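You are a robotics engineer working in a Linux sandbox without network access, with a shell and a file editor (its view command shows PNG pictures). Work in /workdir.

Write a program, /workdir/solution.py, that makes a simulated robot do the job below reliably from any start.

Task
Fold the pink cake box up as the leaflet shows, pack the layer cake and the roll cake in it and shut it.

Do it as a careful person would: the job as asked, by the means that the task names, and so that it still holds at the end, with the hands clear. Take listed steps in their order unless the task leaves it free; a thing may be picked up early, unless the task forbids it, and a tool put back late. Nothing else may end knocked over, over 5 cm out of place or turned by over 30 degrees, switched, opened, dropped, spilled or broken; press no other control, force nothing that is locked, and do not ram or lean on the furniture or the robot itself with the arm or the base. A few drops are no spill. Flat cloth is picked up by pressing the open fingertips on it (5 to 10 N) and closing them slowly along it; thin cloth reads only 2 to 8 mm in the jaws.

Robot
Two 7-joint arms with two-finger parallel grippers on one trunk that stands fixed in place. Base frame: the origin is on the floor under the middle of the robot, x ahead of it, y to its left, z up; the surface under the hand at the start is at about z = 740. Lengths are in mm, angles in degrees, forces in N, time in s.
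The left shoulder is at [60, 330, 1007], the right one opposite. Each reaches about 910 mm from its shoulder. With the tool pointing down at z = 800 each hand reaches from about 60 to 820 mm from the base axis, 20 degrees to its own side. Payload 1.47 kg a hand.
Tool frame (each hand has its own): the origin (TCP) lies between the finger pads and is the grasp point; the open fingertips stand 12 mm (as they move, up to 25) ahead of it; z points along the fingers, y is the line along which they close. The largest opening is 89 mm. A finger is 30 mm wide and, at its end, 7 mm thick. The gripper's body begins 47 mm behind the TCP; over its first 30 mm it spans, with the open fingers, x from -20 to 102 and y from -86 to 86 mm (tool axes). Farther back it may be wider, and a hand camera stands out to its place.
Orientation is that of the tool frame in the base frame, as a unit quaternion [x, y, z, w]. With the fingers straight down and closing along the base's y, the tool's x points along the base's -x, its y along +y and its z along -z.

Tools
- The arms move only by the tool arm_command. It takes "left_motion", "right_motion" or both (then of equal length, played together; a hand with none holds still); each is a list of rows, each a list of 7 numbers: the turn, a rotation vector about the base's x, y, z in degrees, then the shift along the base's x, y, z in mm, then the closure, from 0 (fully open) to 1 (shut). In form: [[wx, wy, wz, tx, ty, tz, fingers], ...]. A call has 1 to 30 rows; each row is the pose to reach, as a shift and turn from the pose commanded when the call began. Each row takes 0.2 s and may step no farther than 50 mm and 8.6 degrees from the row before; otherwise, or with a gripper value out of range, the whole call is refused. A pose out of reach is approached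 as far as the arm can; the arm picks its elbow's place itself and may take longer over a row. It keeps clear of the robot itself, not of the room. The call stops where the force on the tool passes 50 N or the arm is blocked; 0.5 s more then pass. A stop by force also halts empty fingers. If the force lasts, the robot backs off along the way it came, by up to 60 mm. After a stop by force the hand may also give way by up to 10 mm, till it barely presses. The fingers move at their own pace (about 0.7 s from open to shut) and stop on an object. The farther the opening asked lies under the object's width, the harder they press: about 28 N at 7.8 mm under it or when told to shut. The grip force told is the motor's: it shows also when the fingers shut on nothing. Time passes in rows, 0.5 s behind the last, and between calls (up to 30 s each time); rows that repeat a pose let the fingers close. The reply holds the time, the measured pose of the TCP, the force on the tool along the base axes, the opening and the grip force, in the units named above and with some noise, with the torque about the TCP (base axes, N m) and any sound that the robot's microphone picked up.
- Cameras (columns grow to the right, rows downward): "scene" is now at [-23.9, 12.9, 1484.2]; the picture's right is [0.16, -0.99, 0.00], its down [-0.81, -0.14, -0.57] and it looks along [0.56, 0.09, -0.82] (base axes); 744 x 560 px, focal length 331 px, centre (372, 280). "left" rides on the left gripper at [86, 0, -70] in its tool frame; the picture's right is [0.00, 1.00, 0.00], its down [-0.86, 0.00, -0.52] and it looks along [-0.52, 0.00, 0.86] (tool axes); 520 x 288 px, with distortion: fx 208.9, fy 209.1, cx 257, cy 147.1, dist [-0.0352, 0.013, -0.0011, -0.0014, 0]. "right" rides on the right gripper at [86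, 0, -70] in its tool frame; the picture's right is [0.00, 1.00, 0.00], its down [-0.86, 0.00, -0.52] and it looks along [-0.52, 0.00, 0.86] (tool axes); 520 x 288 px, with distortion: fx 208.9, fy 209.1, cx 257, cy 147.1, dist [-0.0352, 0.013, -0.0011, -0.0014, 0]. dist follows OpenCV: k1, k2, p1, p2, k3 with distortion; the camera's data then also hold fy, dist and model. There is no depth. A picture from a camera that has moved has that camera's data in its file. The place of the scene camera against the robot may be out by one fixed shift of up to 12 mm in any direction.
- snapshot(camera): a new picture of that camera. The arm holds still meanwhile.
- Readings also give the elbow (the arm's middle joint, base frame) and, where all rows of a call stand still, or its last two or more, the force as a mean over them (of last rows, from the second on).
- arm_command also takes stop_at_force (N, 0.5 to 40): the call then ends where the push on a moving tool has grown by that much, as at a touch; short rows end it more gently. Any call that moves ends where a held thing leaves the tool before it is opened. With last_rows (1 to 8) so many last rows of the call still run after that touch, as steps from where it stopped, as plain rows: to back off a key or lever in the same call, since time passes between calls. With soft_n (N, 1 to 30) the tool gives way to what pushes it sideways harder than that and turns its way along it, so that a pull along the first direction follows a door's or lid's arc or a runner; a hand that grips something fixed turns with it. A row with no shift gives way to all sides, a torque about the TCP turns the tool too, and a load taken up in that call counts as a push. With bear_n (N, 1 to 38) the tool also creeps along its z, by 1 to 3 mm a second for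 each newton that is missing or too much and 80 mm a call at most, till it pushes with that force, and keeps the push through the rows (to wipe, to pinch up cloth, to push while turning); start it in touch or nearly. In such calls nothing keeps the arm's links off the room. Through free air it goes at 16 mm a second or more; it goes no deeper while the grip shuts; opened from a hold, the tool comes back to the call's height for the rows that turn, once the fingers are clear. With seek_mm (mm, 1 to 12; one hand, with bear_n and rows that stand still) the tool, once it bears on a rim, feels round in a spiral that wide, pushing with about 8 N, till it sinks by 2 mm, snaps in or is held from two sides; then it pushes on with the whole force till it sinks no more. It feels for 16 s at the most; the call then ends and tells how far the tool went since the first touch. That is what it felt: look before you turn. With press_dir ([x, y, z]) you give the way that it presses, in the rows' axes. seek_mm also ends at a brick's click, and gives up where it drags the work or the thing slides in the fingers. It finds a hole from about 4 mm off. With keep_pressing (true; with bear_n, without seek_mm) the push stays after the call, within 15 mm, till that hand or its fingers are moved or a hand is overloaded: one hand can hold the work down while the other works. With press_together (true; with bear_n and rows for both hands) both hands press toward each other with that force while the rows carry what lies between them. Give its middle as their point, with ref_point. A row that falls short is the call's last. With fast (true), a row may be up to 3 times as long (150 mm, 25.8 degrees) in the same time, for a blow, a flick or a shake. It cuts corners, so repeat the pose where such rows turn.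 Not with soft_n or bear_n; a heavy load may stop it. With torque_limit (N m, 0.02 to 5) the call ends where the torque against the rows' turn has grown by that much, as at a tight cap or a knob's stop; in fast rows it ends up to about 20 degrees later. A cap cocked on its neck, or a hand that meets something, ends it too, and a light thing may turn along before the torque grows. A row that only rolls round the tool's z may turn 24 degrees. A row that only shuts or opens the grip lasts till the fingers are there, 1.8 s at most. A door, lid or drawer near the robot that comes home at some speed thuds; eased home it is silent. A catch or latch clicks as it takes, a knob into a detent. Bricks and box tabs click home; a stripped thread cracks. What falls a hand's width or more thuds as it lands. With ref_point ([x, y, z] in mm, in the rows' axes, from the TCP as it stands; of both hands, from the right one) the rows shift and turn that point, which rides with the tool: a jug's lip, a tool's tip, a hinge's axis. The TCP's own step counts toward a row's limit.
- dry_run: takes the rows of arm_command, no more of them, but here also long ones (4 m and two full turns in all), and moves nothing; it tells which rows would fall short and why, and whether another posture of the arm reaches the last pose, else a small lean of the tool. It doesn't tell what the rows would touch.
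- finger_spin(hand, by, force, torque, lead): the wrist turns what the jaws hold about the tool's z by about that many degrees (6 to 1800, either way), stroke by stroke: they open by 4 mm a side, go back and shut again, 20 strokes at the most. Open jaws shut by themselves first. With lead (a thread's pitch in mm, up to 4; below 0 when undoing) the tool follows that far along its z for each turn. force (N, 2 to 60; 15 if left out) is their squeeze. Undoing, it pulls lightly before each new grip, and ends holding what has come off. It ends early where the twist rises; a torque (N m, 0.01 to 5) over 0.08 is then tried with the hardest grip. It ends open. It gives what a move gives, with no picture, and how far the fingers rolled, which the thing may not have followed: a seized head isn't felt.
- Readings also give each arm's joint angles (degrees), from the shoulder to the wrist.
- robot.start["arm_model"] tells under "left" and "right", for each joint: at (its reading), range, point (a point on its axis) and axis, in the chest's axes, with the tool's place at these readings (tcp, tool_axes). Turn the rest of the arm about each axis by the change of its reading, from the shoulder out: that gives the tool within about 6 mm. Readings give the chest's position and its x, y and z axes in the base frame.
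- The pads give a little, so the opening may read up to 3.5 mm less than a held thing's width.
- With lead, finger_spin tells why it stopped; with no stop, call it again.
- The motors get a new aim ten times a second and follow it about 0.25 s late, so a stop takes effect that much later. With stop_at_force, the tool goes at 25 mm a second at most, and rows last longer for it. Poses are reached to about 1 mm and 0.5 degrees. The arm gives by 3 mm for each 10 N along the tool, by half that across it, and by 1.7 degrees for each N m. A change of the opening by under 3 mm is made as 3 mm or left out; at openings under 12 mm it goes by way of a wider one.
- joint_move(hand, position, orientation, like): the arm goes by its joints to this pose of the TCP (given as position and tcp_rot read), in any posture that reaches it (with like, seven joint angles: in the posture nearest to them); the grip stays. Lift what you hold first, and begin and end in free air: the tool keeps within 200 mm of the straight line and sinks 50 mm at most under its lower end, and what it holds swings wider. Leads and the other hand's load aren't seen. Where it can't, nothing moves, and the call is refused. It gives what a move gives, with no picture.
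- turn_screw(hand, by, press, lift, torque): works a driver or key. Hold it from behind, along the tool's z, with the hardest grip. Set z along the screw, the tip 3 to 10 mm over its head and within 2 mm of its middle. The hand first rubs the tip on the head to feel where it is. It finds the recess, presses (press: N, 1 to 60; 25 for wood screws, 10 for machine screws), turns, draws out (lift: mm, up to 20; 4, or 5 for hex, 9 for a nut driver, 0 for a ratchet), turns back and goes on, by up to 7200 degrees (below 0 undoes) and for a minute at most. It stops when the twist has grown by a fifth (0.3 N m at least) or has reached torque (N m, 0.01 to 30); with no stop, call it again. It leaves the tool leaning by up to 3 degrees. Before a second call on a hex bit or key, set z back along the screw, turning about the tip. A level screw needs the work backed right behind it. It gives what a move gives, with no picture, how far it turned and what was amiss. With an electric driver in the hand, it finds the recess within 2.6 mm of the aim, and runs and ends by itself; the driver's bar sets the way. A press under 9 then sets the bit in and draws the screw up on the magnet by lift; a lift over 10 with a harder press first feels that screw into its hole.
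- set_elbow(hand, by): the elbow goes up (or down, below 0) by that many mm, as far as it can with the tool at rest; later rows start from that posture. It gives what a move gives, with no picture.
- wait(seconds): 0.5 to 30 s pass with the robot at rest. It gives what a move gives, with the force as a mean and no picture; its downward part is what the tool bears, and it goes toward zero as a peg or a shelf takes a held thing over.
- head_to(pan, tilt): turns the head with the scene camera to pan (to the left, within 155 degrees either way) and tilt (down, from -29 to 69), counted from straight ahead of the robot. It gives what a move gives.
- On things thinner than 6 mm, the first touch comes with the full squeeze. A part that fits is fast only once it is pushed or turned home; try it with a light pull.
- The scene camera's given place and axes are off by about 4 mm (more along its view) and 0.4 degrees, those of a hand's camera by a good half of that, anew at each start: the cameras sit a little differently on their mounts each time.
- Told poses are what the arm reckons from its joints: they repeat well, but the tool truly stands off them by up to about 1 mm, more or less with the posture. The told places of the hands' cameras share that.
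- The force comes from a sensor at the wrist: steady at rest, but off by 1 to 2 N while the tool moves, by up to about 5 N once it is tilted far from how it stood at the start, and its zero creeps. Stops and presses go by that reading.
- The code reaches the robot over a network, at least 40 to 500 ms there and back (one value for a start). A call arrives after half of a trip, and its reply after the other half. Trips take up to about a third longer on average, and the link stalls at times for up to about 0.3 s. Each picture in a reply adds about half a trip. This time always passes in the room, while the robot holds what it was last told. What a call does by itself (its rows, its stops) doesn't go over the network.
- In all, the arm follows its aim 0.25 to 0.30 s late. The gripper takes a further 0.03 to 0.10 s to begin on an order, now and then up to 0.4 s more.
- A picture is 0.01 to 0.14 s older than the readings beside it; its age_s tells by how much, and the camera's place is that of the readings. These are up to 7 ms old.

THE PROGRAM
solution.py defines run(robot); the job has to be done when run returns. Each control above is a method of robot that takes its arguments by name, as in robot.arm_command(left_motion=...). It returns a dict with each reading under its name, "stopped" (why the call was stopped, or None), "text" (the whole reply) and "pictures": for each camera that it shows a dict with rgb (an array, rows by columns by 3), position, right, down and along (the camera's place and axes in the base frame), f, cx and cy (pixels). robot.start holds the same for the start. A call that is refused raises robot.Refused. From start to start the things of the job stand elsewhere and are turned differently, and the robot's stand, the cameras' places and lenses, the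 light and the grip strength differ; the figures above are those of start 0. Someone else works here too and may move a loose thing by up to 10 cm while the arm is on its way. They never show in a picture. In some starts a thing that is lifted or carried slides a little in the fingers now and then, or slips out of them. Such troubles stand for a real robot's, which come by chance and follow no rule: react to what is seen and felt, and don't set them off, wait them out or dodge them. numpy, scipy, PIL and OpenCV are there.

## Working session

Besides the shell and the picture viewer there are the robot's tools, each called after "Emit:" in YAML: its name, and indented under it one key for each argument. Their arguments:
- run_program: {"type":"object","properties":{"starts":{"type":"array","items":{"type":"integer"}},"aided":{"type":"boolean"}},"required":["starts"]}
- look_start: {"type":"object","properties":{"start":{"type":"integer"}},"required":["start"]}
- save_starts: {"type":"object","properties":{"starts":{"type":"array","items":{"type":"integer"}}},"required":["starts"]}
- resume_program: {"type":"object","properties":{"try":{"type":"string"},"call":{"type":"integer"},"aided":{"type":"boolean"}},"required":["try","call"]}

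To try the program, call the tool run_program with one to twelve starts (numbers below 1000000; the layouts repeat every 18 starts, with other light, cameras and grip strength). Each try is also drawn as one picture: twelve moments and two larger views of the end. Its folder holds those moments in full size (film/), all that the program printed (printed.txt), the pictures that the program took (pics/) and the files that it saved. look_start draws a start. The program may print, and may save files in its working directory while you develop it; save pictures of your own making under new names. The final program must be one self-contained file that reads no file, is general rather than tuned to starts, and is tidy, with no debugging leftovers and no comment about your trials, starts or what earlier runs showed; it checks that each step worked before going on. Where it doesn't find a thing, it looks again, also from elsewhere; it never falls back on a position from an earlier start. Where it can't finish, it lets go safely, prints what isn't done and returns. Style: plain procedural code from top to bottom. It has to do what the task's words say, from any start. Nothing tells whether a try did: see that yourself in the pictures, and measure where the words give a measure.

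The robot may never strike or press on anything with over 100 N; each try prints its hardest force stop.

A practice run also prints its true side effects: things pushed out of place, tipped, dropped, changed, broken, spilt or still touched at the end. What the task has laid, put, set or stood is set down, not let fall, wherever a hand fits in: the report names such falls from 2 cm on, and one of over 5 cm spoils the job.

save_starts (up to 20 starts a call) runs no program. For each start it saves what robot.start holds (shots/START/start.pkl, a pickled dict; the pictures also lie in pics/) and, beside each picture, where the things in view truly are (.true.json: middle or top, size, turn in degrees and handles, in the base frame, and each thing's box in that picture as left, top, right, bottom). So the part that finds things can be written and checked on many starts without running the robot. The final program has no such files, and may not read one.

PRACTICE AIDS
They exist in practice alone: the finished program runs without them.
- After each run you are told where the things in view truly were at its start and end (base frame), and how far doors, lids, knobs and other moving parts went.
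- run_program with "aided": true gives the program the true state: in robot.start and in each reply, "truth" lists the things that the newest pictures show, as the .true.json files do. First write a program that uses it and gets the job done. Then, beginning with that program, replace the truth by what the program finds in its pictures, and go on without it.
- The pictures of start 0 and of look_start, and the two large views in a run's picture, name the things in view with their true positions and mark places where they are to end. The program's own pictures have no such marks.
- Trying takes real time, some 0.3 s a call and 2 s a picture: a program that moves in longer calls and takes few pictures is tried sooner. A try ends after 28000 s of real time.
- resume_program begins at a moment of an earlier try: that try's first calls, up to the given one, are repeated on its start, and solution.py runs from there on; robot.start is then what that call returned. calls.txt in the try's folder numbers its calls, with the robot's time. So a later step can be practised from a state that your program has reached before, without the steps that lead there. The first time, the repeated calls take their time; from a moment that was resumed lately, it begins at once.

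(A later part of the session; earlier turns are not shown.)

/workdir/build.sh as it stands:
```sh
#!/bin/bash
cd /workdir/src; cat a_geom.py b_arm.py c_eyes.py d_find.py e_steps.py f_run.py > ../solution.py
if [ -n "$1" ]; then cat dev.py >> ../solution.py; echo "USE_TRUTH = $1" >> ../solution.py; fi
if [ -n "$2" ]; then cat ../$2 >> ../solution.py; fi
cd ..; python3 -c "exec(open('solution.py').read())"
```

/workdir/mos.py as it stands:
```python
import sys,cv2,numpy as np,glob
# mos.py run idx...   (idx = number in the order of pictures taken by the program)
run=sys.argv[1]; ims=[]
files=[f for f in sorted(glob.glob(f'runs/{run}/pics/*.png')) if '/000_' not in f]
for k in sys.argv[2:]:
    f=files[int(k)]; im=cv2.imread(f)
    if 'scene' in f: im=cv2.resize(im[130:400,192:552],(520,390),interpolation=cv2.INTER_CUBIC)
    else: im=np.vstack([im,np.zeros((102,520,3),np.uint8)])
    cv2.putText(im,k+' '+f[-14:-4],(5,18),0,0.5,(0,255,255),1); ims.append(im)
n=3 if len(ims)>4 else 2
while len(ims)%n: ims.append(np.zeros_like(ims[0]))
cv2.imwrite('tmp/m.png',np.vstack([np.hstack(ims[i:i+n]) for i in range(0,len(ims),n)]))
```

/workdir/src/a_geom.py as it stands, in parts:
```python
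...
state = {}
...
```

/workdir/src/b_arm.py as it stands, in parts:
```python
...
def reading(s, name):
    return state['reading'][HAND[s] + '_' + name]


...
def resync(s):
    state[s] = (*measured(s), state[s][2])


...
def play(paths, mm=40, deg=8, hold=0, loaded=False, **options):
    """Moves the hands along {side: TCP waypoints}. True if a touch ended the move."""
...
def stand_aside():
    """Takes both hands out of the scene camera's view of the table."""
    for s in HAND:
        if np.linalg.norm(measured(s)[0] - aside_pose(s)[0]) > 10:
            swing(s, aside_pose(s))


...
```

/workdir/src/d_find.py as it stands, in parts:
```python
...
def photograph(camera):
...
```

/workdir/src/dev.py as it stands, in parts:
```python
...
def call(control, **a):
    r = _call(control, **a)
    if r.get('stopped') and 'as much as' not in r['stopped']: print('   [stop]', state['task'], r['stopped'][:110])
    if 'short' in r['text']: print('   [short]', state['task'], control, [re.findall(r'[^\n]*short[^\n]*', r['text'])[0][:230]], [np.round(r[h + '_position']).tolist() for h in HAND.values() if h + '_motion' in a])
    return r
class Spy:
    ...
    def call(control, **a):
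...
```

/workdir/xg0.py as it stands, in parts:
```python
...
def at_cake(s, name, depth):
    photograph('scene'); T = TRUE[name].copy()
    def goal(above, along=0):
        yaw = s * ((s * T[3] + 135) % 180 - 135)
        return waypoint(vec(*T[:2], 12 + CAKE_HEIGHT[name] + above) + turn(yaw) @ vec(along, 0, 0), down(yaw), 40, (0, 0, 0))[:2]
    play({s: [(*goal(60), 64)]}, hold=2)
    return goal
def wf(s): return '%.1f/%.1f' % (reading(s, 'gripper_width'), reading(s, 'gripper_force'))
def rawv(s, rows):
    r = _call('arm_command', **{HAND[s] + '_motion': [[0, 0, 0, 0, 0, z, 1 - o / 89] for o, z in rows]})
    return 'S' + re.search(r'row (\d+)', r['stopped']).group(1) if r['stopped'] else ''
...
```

Emit:
run_program:
  starts: [1]
  aided: true

```text
start 1: the program ran to its end; ended at 130 s after 79 calls; force stops 0; side effects: layer cake broken; picture: runs/100_start1/film.png
truly, at the start (base frame, mm): pink cake box middle [550.0, -13.0, 741.0], turned -92.0 degrees; layer cake middle [731.0, 365.0, 769.0], turned -19.0 degrees; pink cake box inside top [554.0, -13.0, 742.0], turned -92.0 degrees; roll cake middle [679.0, -310.0, 769.0], turned -159.0 degrees
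truly, at the end (base frame, mm): layer cake middle [732.0, 365.0, 764.0], turned -19.0 degrees; pink cake box left front ear middle [464.0, 112.0, 741.0], turned to -0.0 degrees (shut 90.0, open 0.0); pink cake box left inner wall middle [557.0, 174.0, 741.0], turned to 0.0 degrees (shut 90.0, open 0.0)
truly, parts that move: pink cake box left front ear turns from 90 (shut) to 0 (open) degrees: -0 at the start, -0 to -0 on the way, -0 at the end; pink cake box left inner wall turns from 90 (shut) to 0 (open) degrees: 0 at the start, 0 to 0 on the way, 0 at the end; pink cake box right inner wall turns from 90 (shut) to 0 (open) degrees: 0 at the start, 0 to 0 on the way, 0 at the end; pink cake box right front ear turns from 90 (shut) to 0 (open) degrees: -0 at the start, -0 to -0 on the way, -0 at the end; pink cake box right wall top turns from 90 (shut) to 0 (open) degrees: 0 at the start, 0 to 0 on the way, 0 at the end; pink cake box left back ear turns from 90 (shut) to 0 (open) degrees: 0 at the start, 0 to 0 on the way, 0 at the end; pink cake box left lid wing turns from 90 (shut) to 0 (open) degrees: 0 at the start, 0 to 0 on the way, 0 at the end; pink cake box left wall top turns from 90 (shut) to 0 (open) degrees: 0 at the start, 0 to 0 on the way, 0 at the end
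layer cake 0:36.8/0.0 0.4 | 1:36.8/0.2 0.9 | 2:36.8/0.3 0.9 | 3:36.8/0.2 1.3 | 4:37.1/0.9 2.2 | 5:37.1/0.4 2.2 | 6:37.1/0.1 3.3 | 7:37.1/0.6 3.5 | 8:37.1/0.6 4.6 | 9:37.1/1.2 4.5 | 10:37.1/1.9 5.6 | 11:37.1/0.8 6.3 | 12:37.1/1.0 6.4 | 14:37.1/1.0 7.4 | 16:37.1/0.6 8.2 | 18:36.5/0.3 9.0 | 20:36.8/0.8 9.8 | 22:36.8/1.7 11.2 | 24:36.8/1.6 12.2
lifted 36.5/0.1 [ 0.2 -0.1  0.1] [732.0, 365.0, 764.0] [140.0, 42.0, 34.0] 0
lifted 36.5/0.1 [ 0.2 -0.2  0.1] [732.0, 365.0, 764.0] [140.0, 42.0, 34.0] 0
roll cake 0:36.0/0.1 0.2 | 1:36.0/0.2 0.1 | 2:36.0/0.1 0.1 | 3:36.0/0.0 0.0 | 4:36.0/0.0 0.0 | 5:36.0/0.1 0.0 | 6:36.0/0.0 0.0 | 7:36.0/0.2 0.1 | 8:36.0/0.7 0.7 | 9:36.0/1.2 1.5 | 10:36.0/0.9 1.6 | 11:36.5/1.2 2.4 | 12:36.5/0.8 3.0 | 14:36.5/1.5 4.2 | 16:36.8/1.7 5.2 | 18:37.1/2.3 7.1 | 20:37.1/2.8 9.0 | 22:37.6/3.2 10.5 | 24:37.6/3.9 12.0 | 26:38.1/4.0 13.9
   [stop] find the things stopped in row 4 (right hand): the held thing left the tool; the commanded pose is now the measured one
lifted 36.0/0.0 [ 0.  -0.3 -0.3] [677.0, -310.0, 769.0] [140.0, 42.0, 35.0] 0
lifted 36.0/0.1 [ 0.1 -0.4 -0.3] [677.0, -310.0, 769.0] [140.0, 42.0, 35.0] 0
The box is folded, packed and shut.
```

```bash
cd /workdir && ls runs/100_start1/pics | tr '\n' ' '; python3 mos.py 100_start1 1 2 3 4 6 8 10 11 13
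```

```text
000_left.json 000_left.png 000_right.json 000_right.png 000_scene.json 000_scene.png 005_scene.json 005_scene.png 010_left.json 010_left.png 017_left.json 017_left.png 023_left.json 023_left.png 037_left.json 037_left.png 043_left.json 043_left.png 048_left.json 048_left.png 049_scene.json 049_scene.png 054_right.json 054_right.png 061_right.json 061_right.png 067_right.json 067_right.png 082_right.json 082_right.png 089_right.json 089_right.png 093_right.json 093_right.png 098_scene.json 098_scene.png 
```

View /workdir/tmp/m.png

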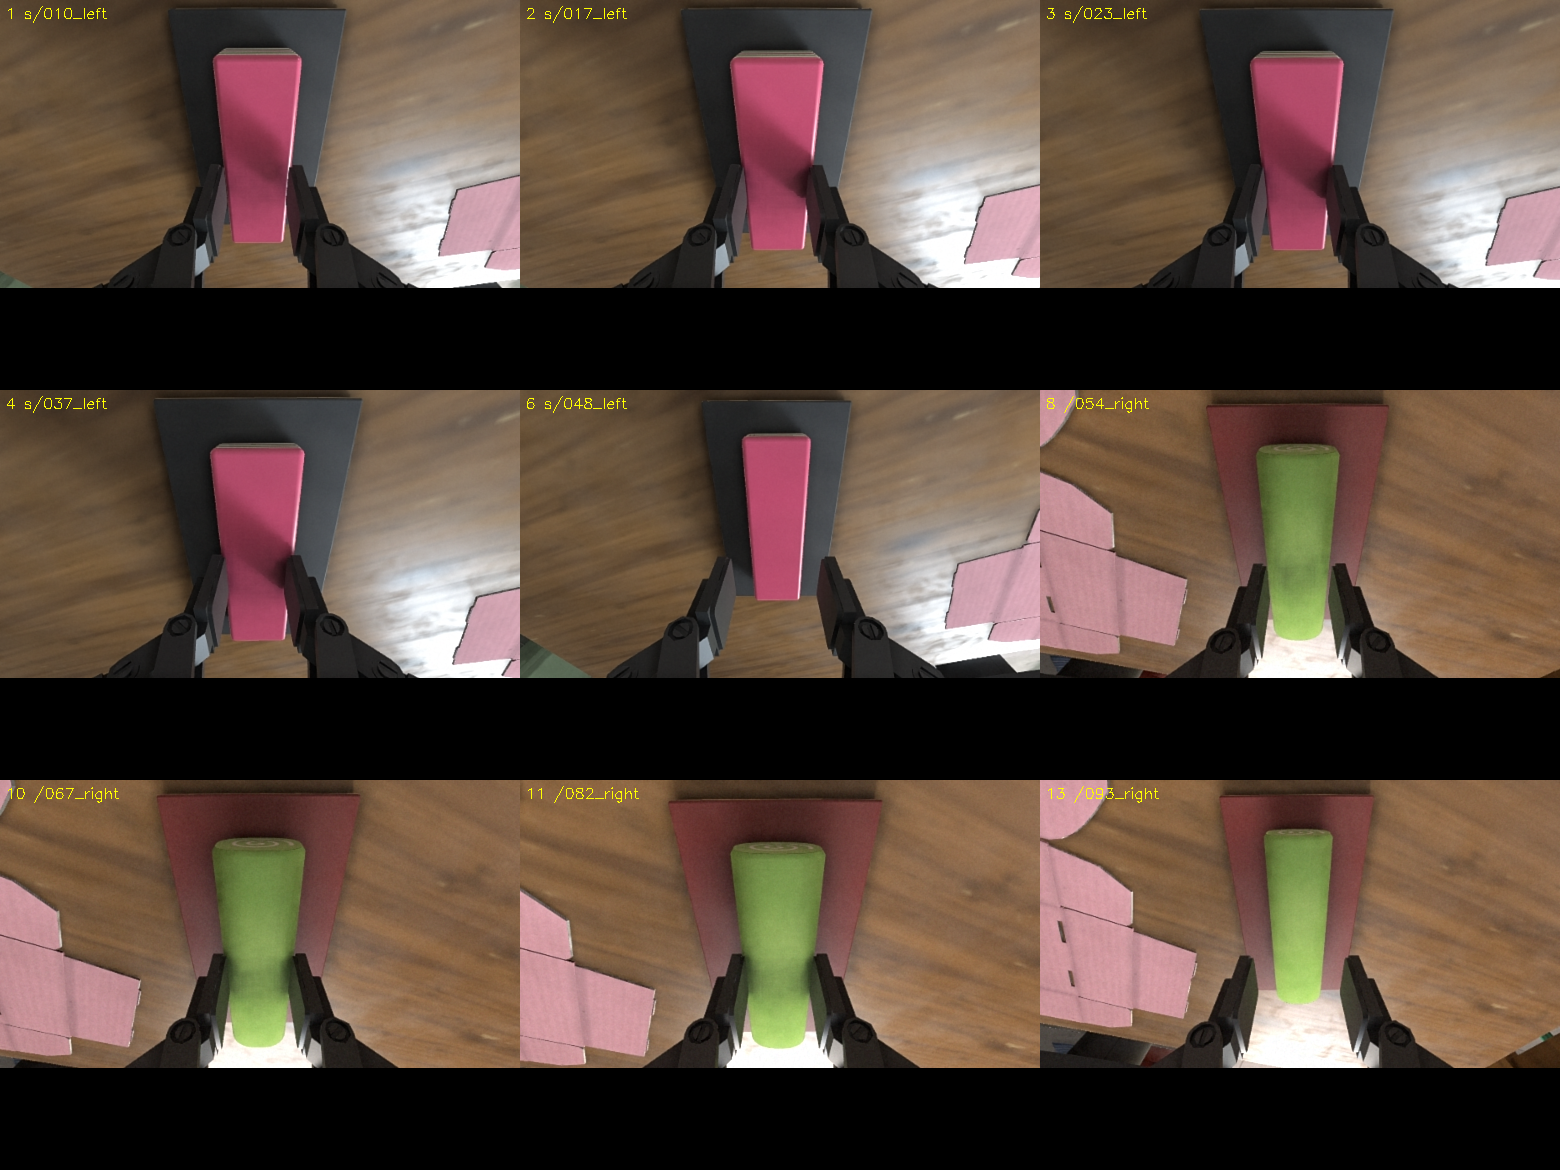

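```bash
cd /workdir && cat > xg.py <<'EOF'
exec(open('/workdir/xg0.py').read())
print = builtins.print
def cake_true(name):
    t = state['reading']['truth']; t = t.get('things', t) if isinstance(t, dict) else t
    return next(x for x in t if x['name'] == name)
def fz(s): return np.round(np.array(reading(s, 'force')) - state['f0'], 2)
def pack_and_shut():
  for s, name in ((1, 'layer cake'), (-1, 'roll cake')):
    for w, depth in ((35.3, 30), (37, 30), (38, 30), (39, 30), (40, 30), (38, 22), (38, 15)):
        goal = at_cake(s, name, 0)
        play({s: [(*goal(-depth), 56)]}, hold=2, mm=25); call('wait', seconds=2); state['f0'] = np.array(reading(s, 'force'))
        S = rawv(s, [(w, 0)] * 8); out = '%s %.1f d%d %s %s:' % (name[:4], w, depth, S, wf(s)); resync(s); state[s] = (*state[s][:2], w)
        S = rawv(s, [(w, k) for k in (2, 5, 9, 14, 20)]); resync(s)
        for dt in (1, 3, 6, 10):
            call('wait', seconds=dt); c = cake_true(name); out += ' | %s %s W%.2f z%d t%d' % (S, wf(s), fz(s)[2], c['centre'][2] - 769, c['tilt']); S = ''
        print(out)
        rawv(s, [(w, -k) for k in (5, 10, 15, 18)]); resync(s); play({s: [(*goal(-depth + 2), 56)]}, hold=3); play({s: [(*goal(30), 56)]})
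  stand_aside(); call('head_to', pan=150, tilt=-20); photograph('scene')
EOF
./build.sh False xg.py
```

```text
(no output)
```

Emit:
run_program:
  starts: [1,37]
  aided: true

```text
start 1: the program ran to its end; ended at 529 s after 189 calls; force stops 0; side effects: none; picture: runs/101_start1/film.png
truly, at the start (base frame, mm): pink cake box middle [550.0, -13.0, 741.0], turned -92.0 degrees; layer cake middle [731.0, 365.0, 769.0], turned -19.0 degrees; pink cake box inside top [554.0, -13.0, 742.0], turned -92.0 degrees; roll cake middle [679.0, -310.0, 769.0], turned -159.0 degrees
truly, at the end (base frame, mm): pink cake box middle [550.0, -13.0, 741.0], turned -92.0 degrees; pink cake box left front ear middle [464.0, 112.0, 741.0], turned to -0.0 degrees (shut 90.0, open 0.0); pink cake box left inner wall middle [557.0, 174.0, 741.0], turned to 0.0 degrees (shut 90.0, open 0.0)
truly, parts that move: pink cake box left front ear turns from 90 (shut) to 0 (open) degrees: -0 at the start, -0 to -0 on the way, -0 at the end; pink cake box left inner wall turns from 90 (shut) to 0 (open) degrees: 0 at the start, 0 to 0 on the way, 0 at the end; pink cake box right inner wall turns from 90 (shut) to 0 (open) degrees: 0 at the start, 0 to 0 on the way, 0 at the end; pink cake box right front ear turns from 90 (shut) to 0 (open) degrees: -0 at the start, -0 to -0 on the way, -0 at the end; pink cake box right wall top turns from 90 (shut) to 0 (open) degrees: 0 at the start, 0 to 0 on the way, 0 at the end; pink cake box left back ear turns from 90 (shut) to 0 (open) degrees: 0 at the start, 0 to 0 on the way, 0 at the end; pink cake box left lid wing turns from 90 (shut) to 0 (open) degrees: 0 at the start, 0 to 0 on the way, 0 at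 the end; pink cake box left wall top turns from 90 (shut) to 0 (open) degrees: 0 at the start, 0 to 0 on the way, 0 at the end
laye 35.3 d30  36.5/3.4: |  36.0/2.7 W-2.20 z19 t0 |  36.0/3.6 W-2.30 z19 t0 |  36.0/3.1 W-2.30 z19 t0 |  36.0/2.9 W-2.30 z19 t0
laye 37.0 d30  38.1/2.6: |  38.1/1.7 W-2.10 z19 t0 |  37.6/2.0 W-2.10 z19 t0 |  37.6/1.6 W-2.10 z19 t0 |  37.6/1.4 W-2.00 z19 t0
laye 38.0 d30  38.4/1.8: |  38.4/1.8 W-2.30 z12 t0 |  38.4/2.2 W-2.30 z5 t0 |  38.4/1.1 W-2.10 z0 t0 |  38.4/2.0 W-1.90 z0 t0
laye 39.0 d30  39.2/1.7: | S5 39.2/1.8 W-1.80 z0 t0 |  39.2/0.7 W-1.30 z0 t0 |  39.2/1.2 W-1.30 z0 t0 |  39.2/0.9 W-1.30 z0 t0
laye 40.0 d30  41.3/2.2: | S5 40.0/0.5 W-0.70 z0 t0 |  40.0/0.7 W-0.30 z0 t0 |  40.0/0.9 W-0.30 z0 t0 |  40.0/1.2 W-0.30 z0 t0
laye 38.0 d22  38.7/1.7: | S4 38.7/1.4 W-2.00 z0 t0 |  38.4/1.8 W-1.50 z0 t0 |  38.4/0.9 W-1.60 z0 t0 |  38.4/1.5 W-1.50 z0 t0
laye 38.0 d15  38.4/2.1: | S5 38.4/1.2 W-2.40 z9 t0 |  38.4/0.7 W-2.20 z1 t0 |  38.4/1.3 W-1.80 z0 t0 |  38.4/1.4 W-1.70 z0 t0
roll 35.3 d30  36.5/3.1: |  36.0/2.4 W-0.80 z20 t0 |  36.0/2.9 W-0.90 z20 t0 |  36.0/3.1 W-1.00 z20 t0 |  36.0/3.3 W-1.00 z20 t0
roll 37.0 d30  37.6/1.7: |  37.6/2.1 W-0.90 z20 t0 |  37.6/1.7 W-0.80 z20 t0 |  37.6/2.0 W-0.90 z20 t0 |  37.6/2.4 W-0.80 z20 t0
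roll 38.0 d30  38.4/1.5: |  38.4/1.1 W-1.00 z20 t0 |  38.4/1.5 W-1.10 z20 t0 |  38.4/1.6 W-1.10 z20 t0 |  38.4/1.3 W-1.20 z20 t0
roll 39.0 d30 S7 39.7/1.1: |  39.2/1.5 W-0.90 z20 t2 |  39.2/0.5 W-1.10 z20 t2 |  39.2/0.6 W-1.10 z20 t2 |  39.2/0.6 W-1.00 z20 t2
roll 40.0 d30 S5 40.3/0.9: |  40.0/0.3 W-0.80 z15 t4 |  40.3/0.2 W-0.90 z10 t3 |  40.0/0.1 W0.10 z0 t0 |  40.0/0.2 W0.10 z0 t0
roll 38.0 d22  38.1/1.6: |  38.1/1.3 W-1.10 z20 t0 |  38.1/1.4 W-1.10 z20 t0 |  38.1/1.6 W-1.00 z20 t0 |  38.1/1.9 W-1.00 z20 t0
roll 38.0 d15  38.4/1.2: |  38.1/0.1 W-0.20 z0 t0 |  38.1/0.0 W-0.30 z0 t0 |  38.1/0.1 W-0.40 z0 t0 |  38.1/0.0 W-0.40 z0 t0
The box is folded, packed and shut.

start 37: the program ran to its end; ended at 561 s after 189 calls; force stops 0; side effects: none; picture: runs/101_start37/film.png
truly, at the start (base frame, mm): pink cake box middle [550.0, -13.0, 741.0], turned -92.0 degrees; layer cake middle [731.0, 365.0, 769.0], turned -19.0 degrees; pink cake box inside top [554.0, -13.0, 742.0], turned -92.0 degrees; roll cake middle [679.0, -310.0, 769.0], turned -159.0 degrees; red work board middle [679.0, -310.0, 746.0], turned -159.0 degrees; pink cake box right inner wall middle [542.0, -200.0, 741.0], turned to 0.0 degrees (shut 90.0, open 0.0); pink cake box right wall top middle [544.0, -169.0, 741.0], turned to 0.0 degrees (shut 90.0, open 0.0); pink cake box right outer wall middle [545.0, -138.0, 741.0], turned to 0.0 degrees (shut 90.0, open 0.0); pink cake box right back ear middle [636.0, -138.0, 741.0], turned to 0.0 degrees (shut 90.0, open 0.0); pink cake box right front ear middle [454.0, -131.0, 741.0], turned to -0.0 degrees (shut 90.0, open 0.0); pink cake box right lid wing middle [732.0, -129.0, 741.0], turned to 0.0 degrees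 (shut 90.0, open 0.0); pink cake box back wall middle [642.0, -16.0, 741.0], turned to -0.0 degrees (shut 90.0, open 0.0); pink cake box front wall middle [458.0, -9.0, 741.0], turned to 0.0 degrees (shut 90.0, open 0.0); pink cake box lid middle [734.0, -20.0, 741.0], turned to 0.0 degrees (shut 90.0, open 0.0); pink cake box tuck flap middle [822.0, -24.0, 741.0], turned to -0.0 degrees (shut 90.0, open 0.0)
truly, at the end (base frame, mm): pink cake box middle [550.0, -13.0, 741.0], turned -92.0 degrees; layer cake middle [727.0, 365.0, 769.0], turned -19.0 degrees; pink cake box inside top [554.0, -13.0, 742.0], turned -92.0 degrees; pink cake box left front ear middle [464.0, 112.0, 741.0], turned to -0.0 degrees (shut 90.0, open 0.0); pink cake box left inner wall middle [557.0, 174.0, 741.0], turned to 0.0 degrees (shut 90.0, open 0.0)
truly, parts that move: pink cake box right inner wall turns from 90 (shut) to 0 (open) degrees: 0 at the start, 0 to 0 on the way, 0 at the end; pink cake box right wall top turns from 90 (shut) to 0 (open) degrees: 0 at the start, 0 to 0 on the way, 0 at the end; pink cake box right outer wall turns from 90 (shut) to 0 (open) degrees: 0 at the start, 0 to 0 on the way, 0 at the end; pink cake box right back ear turns from 90 (shut) to 0 (open) degrees: 0 at the start, 0 to 0 on the way, 0 at the end; pink cake box right front ear turns from 90 (shut) to 0 (open) degrees: -0 at the start, -0 to -0 on the way, -0 at the end; pink cake box right lid wing turns from 90 (shut) to 0 (open) degrees: 0 at the start, 0 to 0 on the way, 0 at the end; pink cake box back wall turns from 90 (shut) to 0 (open) degrees: -0 at the start, -0 to -0 on the way, -0 at the end; pink cake box front wall turns from 90 (shut) to 0 (open) degrees: 0 at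 the start, 0 to 0 on the way, 0 at the end
laye 35.3 d30  36.3/3.4: |  36.0/2.7 W-2.50 z19 t0 |  36.0/3.8 W-2.30 z19 t0 |  36.0/3.1 W-2.40 z19 t0 |  36.0/3.1 W-2.30 z19 t0
laye 37.0 d30  38.0/2.0: |  37.6/2.4 W-2.20 z19 t0 |  37.6/1.6 W-2.20 z19 t0 |  37.6/1.4 W-2.00 z19 t0 |  37.6/1.4 W-2.10 z19 t0
laye 38.0 d30  38.3/2.3: | S4 38.3/2.1 W-2.50 z1 t0 |  38.3/1.6 W-1.70 z0 t0 |  38.3/1.6 W-1.50 z0 t0 |  38.3/1.2 W-1.50 z0 t0
laye 39.0 d30  39.9/2.7: | S5 39.6/0.9 W-1.10 z0 t0 |  39.6/1.1 W-0.80 z0 t0 |  39.6/1.1 W-0.80 z0 t0 |  39.6/0.5 W-0.80 z0 t0
laye 40.0 d30  38.3/2.3: |  38.3/1.7 W-2.50 z7 t0 |  38.3/1.8 W-1.60 z0 t0 |  38.3/1.4 W-1.40 z0 t0 |  38.3/1.7 W-1.50 z0 t0
laye 38.0 d22 S7 38.3/2.0: |  38.3/1.8 W-2.60 z12 t1 |  38.3/2.0 W-2.50 z5 t1 |  38.0/2.0 W-2.40 z0 t0 |  38.0/2.0 W-2.30 z0 t0
laye 38.0 d15  38.3/2.0: | S5 38.3/2.4 W-2.60 z3 t1 |  38.3/1.8 W-2.00 z0 t0 |  38.3/1.3 W-2.00 z0 t0 |  38.3/1.7 W-1.90 z0 t0
roll 35.3 d30  36.0/3.2: |  36.0/3.3 W-0.60 z20 t1 |  36.0/3.1 W-0.80 z20 t1 |  36.0/2.6 W-0.40 z20 t1 |  36.0/3.1 W-0.90 z20 t1
roll 37.0 d30  37.6/2.6: |  37.6/1.5 W-1.20 z19 t0 |  37.6/1.2 W-0.80 z19 t0 |  37.6/1.8 W-1.00 z19 t0 |  37.6/1.1 W-1.10 z19 t0
roll 38.0 d30  38.3/1.5: |  38.3/1.6 W-1.10 z20 t0 |  38.3/1.4 W-1.50 z20 t0 |  38.3/1.2 W-1.20 z20 t0 |  38.3/1.7 W-1.20 z20 t0
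roll 39.0 d30 S7 39.3/0.1: |  39.3/0.9 W-1.40 z14 t3 |  39.3/0.5 W-1.40 z9 t3 |  39.3/0.8 W-0.90 z7 t5 |  39.3/0.2 W-1.00 z7 t5
roll 40.0 d30  39.6/0.3: |  39.6/0.0 W-0.30 z0 t0 |  39.6/0.1 W0.10 z0 t0 |  39.6/0.0 W-0.20 z0 t0 |  39.6/0.0 W0.10 z0 t0
roll 38.0 d22  38.3/1.6: |  38.3/1.0 W-1.10 z19 t0 |  38.3/1.6 W-0.80 z19 t0 |  38.3/0.8 W-1.00 z19 t0 |  38.3/1.5 W-0.70 z19 t0
roll 38.0 d15 S7 38.3/1.0: |  37.6/0.1 W-0.10 z0 t0 |  37.6/0.0 W0.20 z0 t0 |  37.6/0.1 W0.00 z0 t0 |  37.6/0.0 W0.00 z0 t0
The box is folded, packed and shut.
```

```bash
cd /workdir && ls && wc -l src/* && cat build.sh
```

```text
build.sh
chk.py
e1.py
e10.py
e11.py
e12.py
e13.py
e14.py
e15.py
e16.py
e17.py
e2.py
e3.py
e4.py
e5.py
e6.py
e7.py
e8.py
e9.py
kin.py
lib0.py
lib1.py
lib2.py
model.py
mos.py
pics
rec.py
rs.py
runs
shots
solution.py
src
start0
stub.py
tmp
vis.py
x1.py
x2.py
x3.py
xg.py
xg0.py
   92 src/a_geom.py
  193 src/b_arm.py
  104 src/c_eyes.py
  158 src/d_find.py
  103 src/dev.py
  449 src/e_steps.py
  132 src/f_run.py
 1231 total
#!/bin/bash
cd /workdir/src; cat a_geom.py b_arm.py c_eyes.py d_find.py e_steps.py f_run.py > ../solution.py
if [ -n "$1" ]; then cat dev.py >> ../solution.py; echo "USE_TRUTH = $1" >> ../solution.py; fi
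if [ -n "$2" ]; then cat ../$2 >> ../solution.py; fi
cd ..; python3 -c "exec(open('solution.py').read())"
```

```bash
cd /workdir && cat src/a_geom.py src/b_arm.py
```

```text
"""Folds a roll-end cake box from its flat blank, packs two cakes in it and shuts it.

Places on the box are given in its own frame: u toward the lid, v to the left, h up from
the table, with the origin under the middle of its base. A side s is +1 (left) or -1 (right).
"""
import re

import cv2
import numpy as np
from scipy.spatial.transform import Rotation

TABLE = 740.0
HAND = {1: 'left', -1: 'right'}
state = {}


def vec(*numbers):
    return np.array(numbers, float)


def unit(v):
    return np.asarray(v, float) / np.linalg.norm(v)


def rot(axis, degrees):
    return cv2.Rodrigues(unit(axis) * np.radians(degrees))[0]


def turn(degrees):
    return rot((0, 0, 1), degrees)


def cos_sin(degrees):
    return np.cos(np.radians(degrees)), np.sin(np.radians(degrees))


# ---------------------------------------------------------------- the blank

def both_sides(half):
    return np.vstack([half, half[::-1] * (1, -1)])


def blank_panels():
    """Name: (parent, point on the crease, crease direction, outline in the flat blank)."""
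    panels = {
        'base': (None, None, None, both_sides(vec((-63.6, 95.8), (63.6, 95.8)))),
        'front': ('base', (-63.6, 0), (0, 1),
                  both_sides(vec((-63.6, 93.4), (-121.5, 93.4), (-121.5, 10), (-114, 7), (-111.5, 0)))),
        'back': ('base', (63.6, 0), (0, -1), both_sides(vec((63.6, 93.4), (121.5, 93.4)))),
        'lid': ('back', (121.5, 0), (0, -1), both_sides(vec((121.5, 87.5), (245.7, 87.5)))),
        'tuck': ('lid', (245.7, 0), (0, -1), both_sides(vec((245.7, 84), (280, 84), (293, 77), (299, 62)))),
    }
    ear = vec((65, 93.4), (66, 150), (70, 153.5), (104, 153.5), (118, 128), (120.5, 93.4))
    wing = vec((123, 87.5), (129, 105), (143, 119), (160, 130), (176, 137.5), (224, 137.5), (242, 87.5))
    for s, side in HAND.items():
        for name, parent, v, outline in (
                ('front ear', 'front', 93.4, ear * (-1, 1)),
                ('back ear', 'back', 93.4, ear),
                ('wing', 'lid', 87.5, wing),
                ('outer', 'base', 95.8, vec((-64.5, 95.8), (-64.5, 153.8), (64.5, 153.8), (64.5, 95.8))),
                ('top', side + ' outer', 153.8, vec((-61, 153.8), (-61, 158.6), (61, 158.6), (61, 153.8))),
                ('inner', side + ' top', 158.6, vec((-61, 158.6), (-58.5, 215.5), (58.5, 215.5), (61, 158.6)))):
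            panels[side + ' ' + name] = (parent, (0, s * v), (s, 0), outline * (1, s))
    return panels


PANELS = blank_panels()


def panel_frames(folds):
    """Turn and shift of each panel in the box frame, for these fold angles."""
    frames = {'base': (np.eye(3), vec(0, 0, 1))}
    for name, (parent, point, axis, _) in PANELS.items():
        if parent and folds.get(name):
            R0, t0 = frames[parent]
            R, p = rot((*axis, 0), folds[name]), vec(*point, 0)
            frames[name] = (R0 @ R, t0 + R0 @ (p - R @ p))
        elif parent:
            frames[name] = frames[parent]
    return frames


def on_panel(name, folds, u, v):
    """Where a point of the flat blank lies once folded, and the axes of its panel."""
    R, t = panel_frames(folds)[name]
    return R @ vec(u, v, 0) + t, R


def box_faces(pose, folds):
    """The panels' outlines in the base frame, for a box at pose (x, y, yaw)."""
    B, centre = turn(pose[2]), vec(pose[0], pose[1], TABLE)
    return [PANELS[name][3] @ (B @ R)[:, :2].T + (B @ t + centre) for name, (R, t) in panel_frames(folds).items()]


# ---------------------------------------------------------------- the arms

JOINT_POINTS = vec((0, 0, 0), (0, 0, 0), (0, 0, 293), (52.5, 0, 293), (-25, 0, 635.5), (-25, 0, 635.5), (-101, 0, 732.5))
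JOINT_RANGE = vec((-172, -113, -172, 0, -172, -92, -172), (172, 115, 172, 178, 172, 175, 172))


def call(control, **arguments):
    state['reading'] = getattr(state['robot'], control)(**arguments)
    return state['reading']


def reading(s, name):
    return state['reading'][HAND[s] + '_' + name]


def measured(s):
    return vec(*reading(s, 'position')), Rotation.from_quat(reading(s, 'tcp_rot')).as_matrix()


def resync(s):
    state[s] = (*measured(s), state[s][2])


def tip_ahead(opening):
    """How far the fingertips stand ahead of the TCP."""
    return np.sqrt(55 ** 2 - (opening / 2 - 9) ** 2) - 29.84


def tips_height(s):
    return measured(s)[0][2] - tip_ahead(reading(s, 'gripper_width')) - TABLE


def holds_cake(s):
    return reading(s, 'gripper_force') > 0.7 and reading(s, 'gripper_width') > 25


def down(yaw=0, pitch=0, roll=0):
    """Tool pointing down with its x toward yaw, then pitched and rolled about its own axes."""
    return turn(yaw) @ np.diag((1., -1, -1)) @ rot((0, 1, 0), pitch) @ rot((1, 0, 0), roll)


def lean(yaw, toward_u=0, toward_v=0):
    """Tool pointing down with its x toward yaw, its body leaning by these angles."""
    slope = np.tan(np.radians((toward_u, toward_v)))
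    tilt = np.degrees(np.arctan(np.hypot(*slope)))
    return rot((-slope[1], slope[0], 0), tilt) @ down(yaw) if tilt else down(yaw)


def waypoint(tip, R, opening=0, pose=None):
    """TCP pose that brings the middle of the fingertips to a place in the box frame."""
    x, y, yaw = state['pose'] if pose is None else pose
    R = turn(yaw) @ R
    return vec(x, y, TABLE) + turn(yaw) @ vec(*tip) - R[:, 2] * tip_ahead(opening), R, opening


def rotation_between(first, second):
    return Rotation.from_matrix(second @ first.T).as_rotvec()


def rows_through(paths, mm, deg):
    """Cuts the hands' paths into rows of at most mm and deg, in step with each other."""
    rows, last = [], {s: state[s] for s in paths}
    for goals in zip(*paths.values()):
        goals = dict(zip(paths, goals))
        turns = {s: rotation_between(last[s][1], goals[s][1]) for s in paths}
        count = int(np.ceil(max(max(np.linalg.norm(goals[s][0] - last[s][0]) / mm,
                                    np.degrees(np.linalg.norm(turns[s])) / deg, 0.5) for s in paths) - 1e-6))
        for t in np.arange(1, count + 1) / count:
            rows.append({s: (last[s][0] + t * (goals[s][0] - last[s][0]),
                             Rotation.from_rotvec(t * turns[s]).as_matrix() @ last[s][1], goals[s][2]) for s in paths})
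        last = goals
    return rows


def play(paths, mm=40, deg=8, hold=0, loaded=False, **options):
    """Moves the hands along {side: TCP waypoints}. True if a touch ended the move."""
    rows = rows_through(paths, mm, deg)
    rows += rows[-1:] * hold
    while rows:
        part, rows = rows[:30], rows[30:]
        motions = {HAND[s] + '_motion': [
            [*np.degrees(rotation_between(state[s][1], row[s][1])).tolist(),
             *(row[s][0] - state[s][0]).tolist(), float(1 - row[s][2] / 89)] for row in part] for s in paths}
        stopped = call('arm_command', **motions, **options)['stopped']
        state.update(part[-1])
        if not stopped and all(np.linalg.norm(measured(s)[0] - state[s][0]) < 12 for s in paths):
            continue
        for s in paths:
            resync(s)
        if stopped and 'as much as was asked' in stopped:
            return True
        if 'left the tool' not in (stopped or '') or (loaded and not any(map(holds_cake, paths))):
            raise RuntimeError(stopped or 'a hand fell short of its pose')
        # Fingers that slide off a flap, or a soft grip that wavers, also count as a thing leaving the tool: carry on.
        rest = part[int(re.search(r'row (\d+)', stopped).group(1)) - 1:] + rows
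        rows = rows_through({s: [row[s] for row in rest] for s in paths}, mm, deg)
    return False


def path(s, poses, **options):
    """Moves one hand along (fingertips, tool axes[, opening]) poses in the box frame."""
    return play({s: [waypoint(*pose) for pose in poses]}, **options)


def shift(s, offset, opening=None, **options):
    position, R = measured(s)
    return play({s: [(position + offset, R, state[s][2] if opening is None else opening)]}, **options)


def forward(s, angles):
    """The TCP's pose and the joints' points and axes for these joint angles."""
    R, t, points, axes = np.eye(3), vec(60, 330 * s, 1007), [], []
    for i, point in enumerate(JOINT_POINTS):
        axis = vec(0, 1, 0) if i % 2 else vec(0, 0, -s)
        points.append(R @ point + t)
        axes.append(R @ axis)
        step = rot(axis, angles[i])
        t, R = R @ (point - step @ point) + t, R @ step
    return R @ vec(-101, 0, 882.3) + t, R @ np.diag((-1., -1, 1)), np.array(points), np.array(axes)


def posture(s, position, R):
    """Elbow-up joint angles for a pose, as far from the twisting joints' limits as can be."""
    found = []
    for wrist in (0, 110, -110):
        angles = vec(-s * np.degrees(np.arctan2(position[1] - 330 * s, position[0] - 60)), 10, 0, 110, 0, 60, wrist)
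        for n in range(80):
            tcp, axes_now, points, axes = forward(s, angles)
            error = np.r_[(position - tcp) / 300, rotation_between(axes_now, R)]
            J = np.vstack([np.cross(axes, tcp - points).T / 300, axes.T])
            inverse = J.T @ np.linalg.inv(J @ J.T + 1e-3 * np.eye(6))
            relax = -np.radians(angles) * vec(0, 0, 0.2, 0, 0.06, 0, 0.02) * (n < 70)
            step = inverse @ (error - J @ relax) + relax
            angles = np.clip(angles + np.degrees(step / max(1, np.abs(step).max() / 0.4)), *JOINT_RANGE)
        found.append((3e4 * np.linalg.norm(error) + np.abs(angles) @ vec(0, 0, 1, 0, 0.5, 0, 0.3), angles.tolist()))
    return min(found)[1]


def swing(s, goal):
    """Goes through free air by the joints, which also brings the arm into a good posture."""
    position, R, _ = goal
    call('joint_move', hand=HAND[s], position=position.tolist(),
         orientation=Rotation.from_matrix(R).as_quat().tolist(), like=posture(s, position, R))
    resync(s)


def park_pose(s):
    x, y, _ = state['pose']
    return waypoint((max(x - 20, 310), y + s * 250, 170), down(), 0, (0, 0, 0))


def park(*sides):
    play({s: [park_pose(s)] for s in sides})


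def aside_pose(s):
    return vec(310, s * 440, 1000), down(), 0


def stand_aside():
    """Takes both hands out of the scene camera's view of the table."""
    for s in HAND:
        if np.linalg.norm(measured(s)[0] - aside_pose(s)[0]) > 10:
            swing(s, aside_pose(s))


def press(s, u, v, R, opening, depth):
    """Feels for the card from above and then bears on it by sinking that much deeper."""
    path(s, [((u, v, 14), R, opening)])
    if not path(s, [((u, v, -6), R, opening)], stop_at_force=3):
        raise RuntimeError('nothing was felt under the fingertips')
    shift(s, vec(0, 0, -depth), mm=5)


def retreat():
    """Lets go of whatever the hands hold and takes them out of the way."""
    def back_off(s):
        resync(s)
        if state[s][0][2] < TABLE + 200:
            if reading(s, 'gripper_width') > 0.8:
                shift(s, vec(0, 0, 0), max(45, min(state[s][2] + 12, 89)), hold=4)
            shift(s, -60 * measured(s)[1][:, 2], mm=20)
            shift(s, vec(0, 0, max(0, TABLE + 240 - measured(s)[0][2])))
        shift(s, vec(0, 0, 0), 0)

    for move in (back_off, lambda s: swing(s, aside_pose(s))):
        for s in sorted(HAND, key=lambda s: -s * measured(s)[0][1]):
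            try:
                move(s)
            except (RuntimeError, state['robot'].Refused) as trouble:
                print('The', HAND[s], 'hand could not move away freely:', trouble)
```

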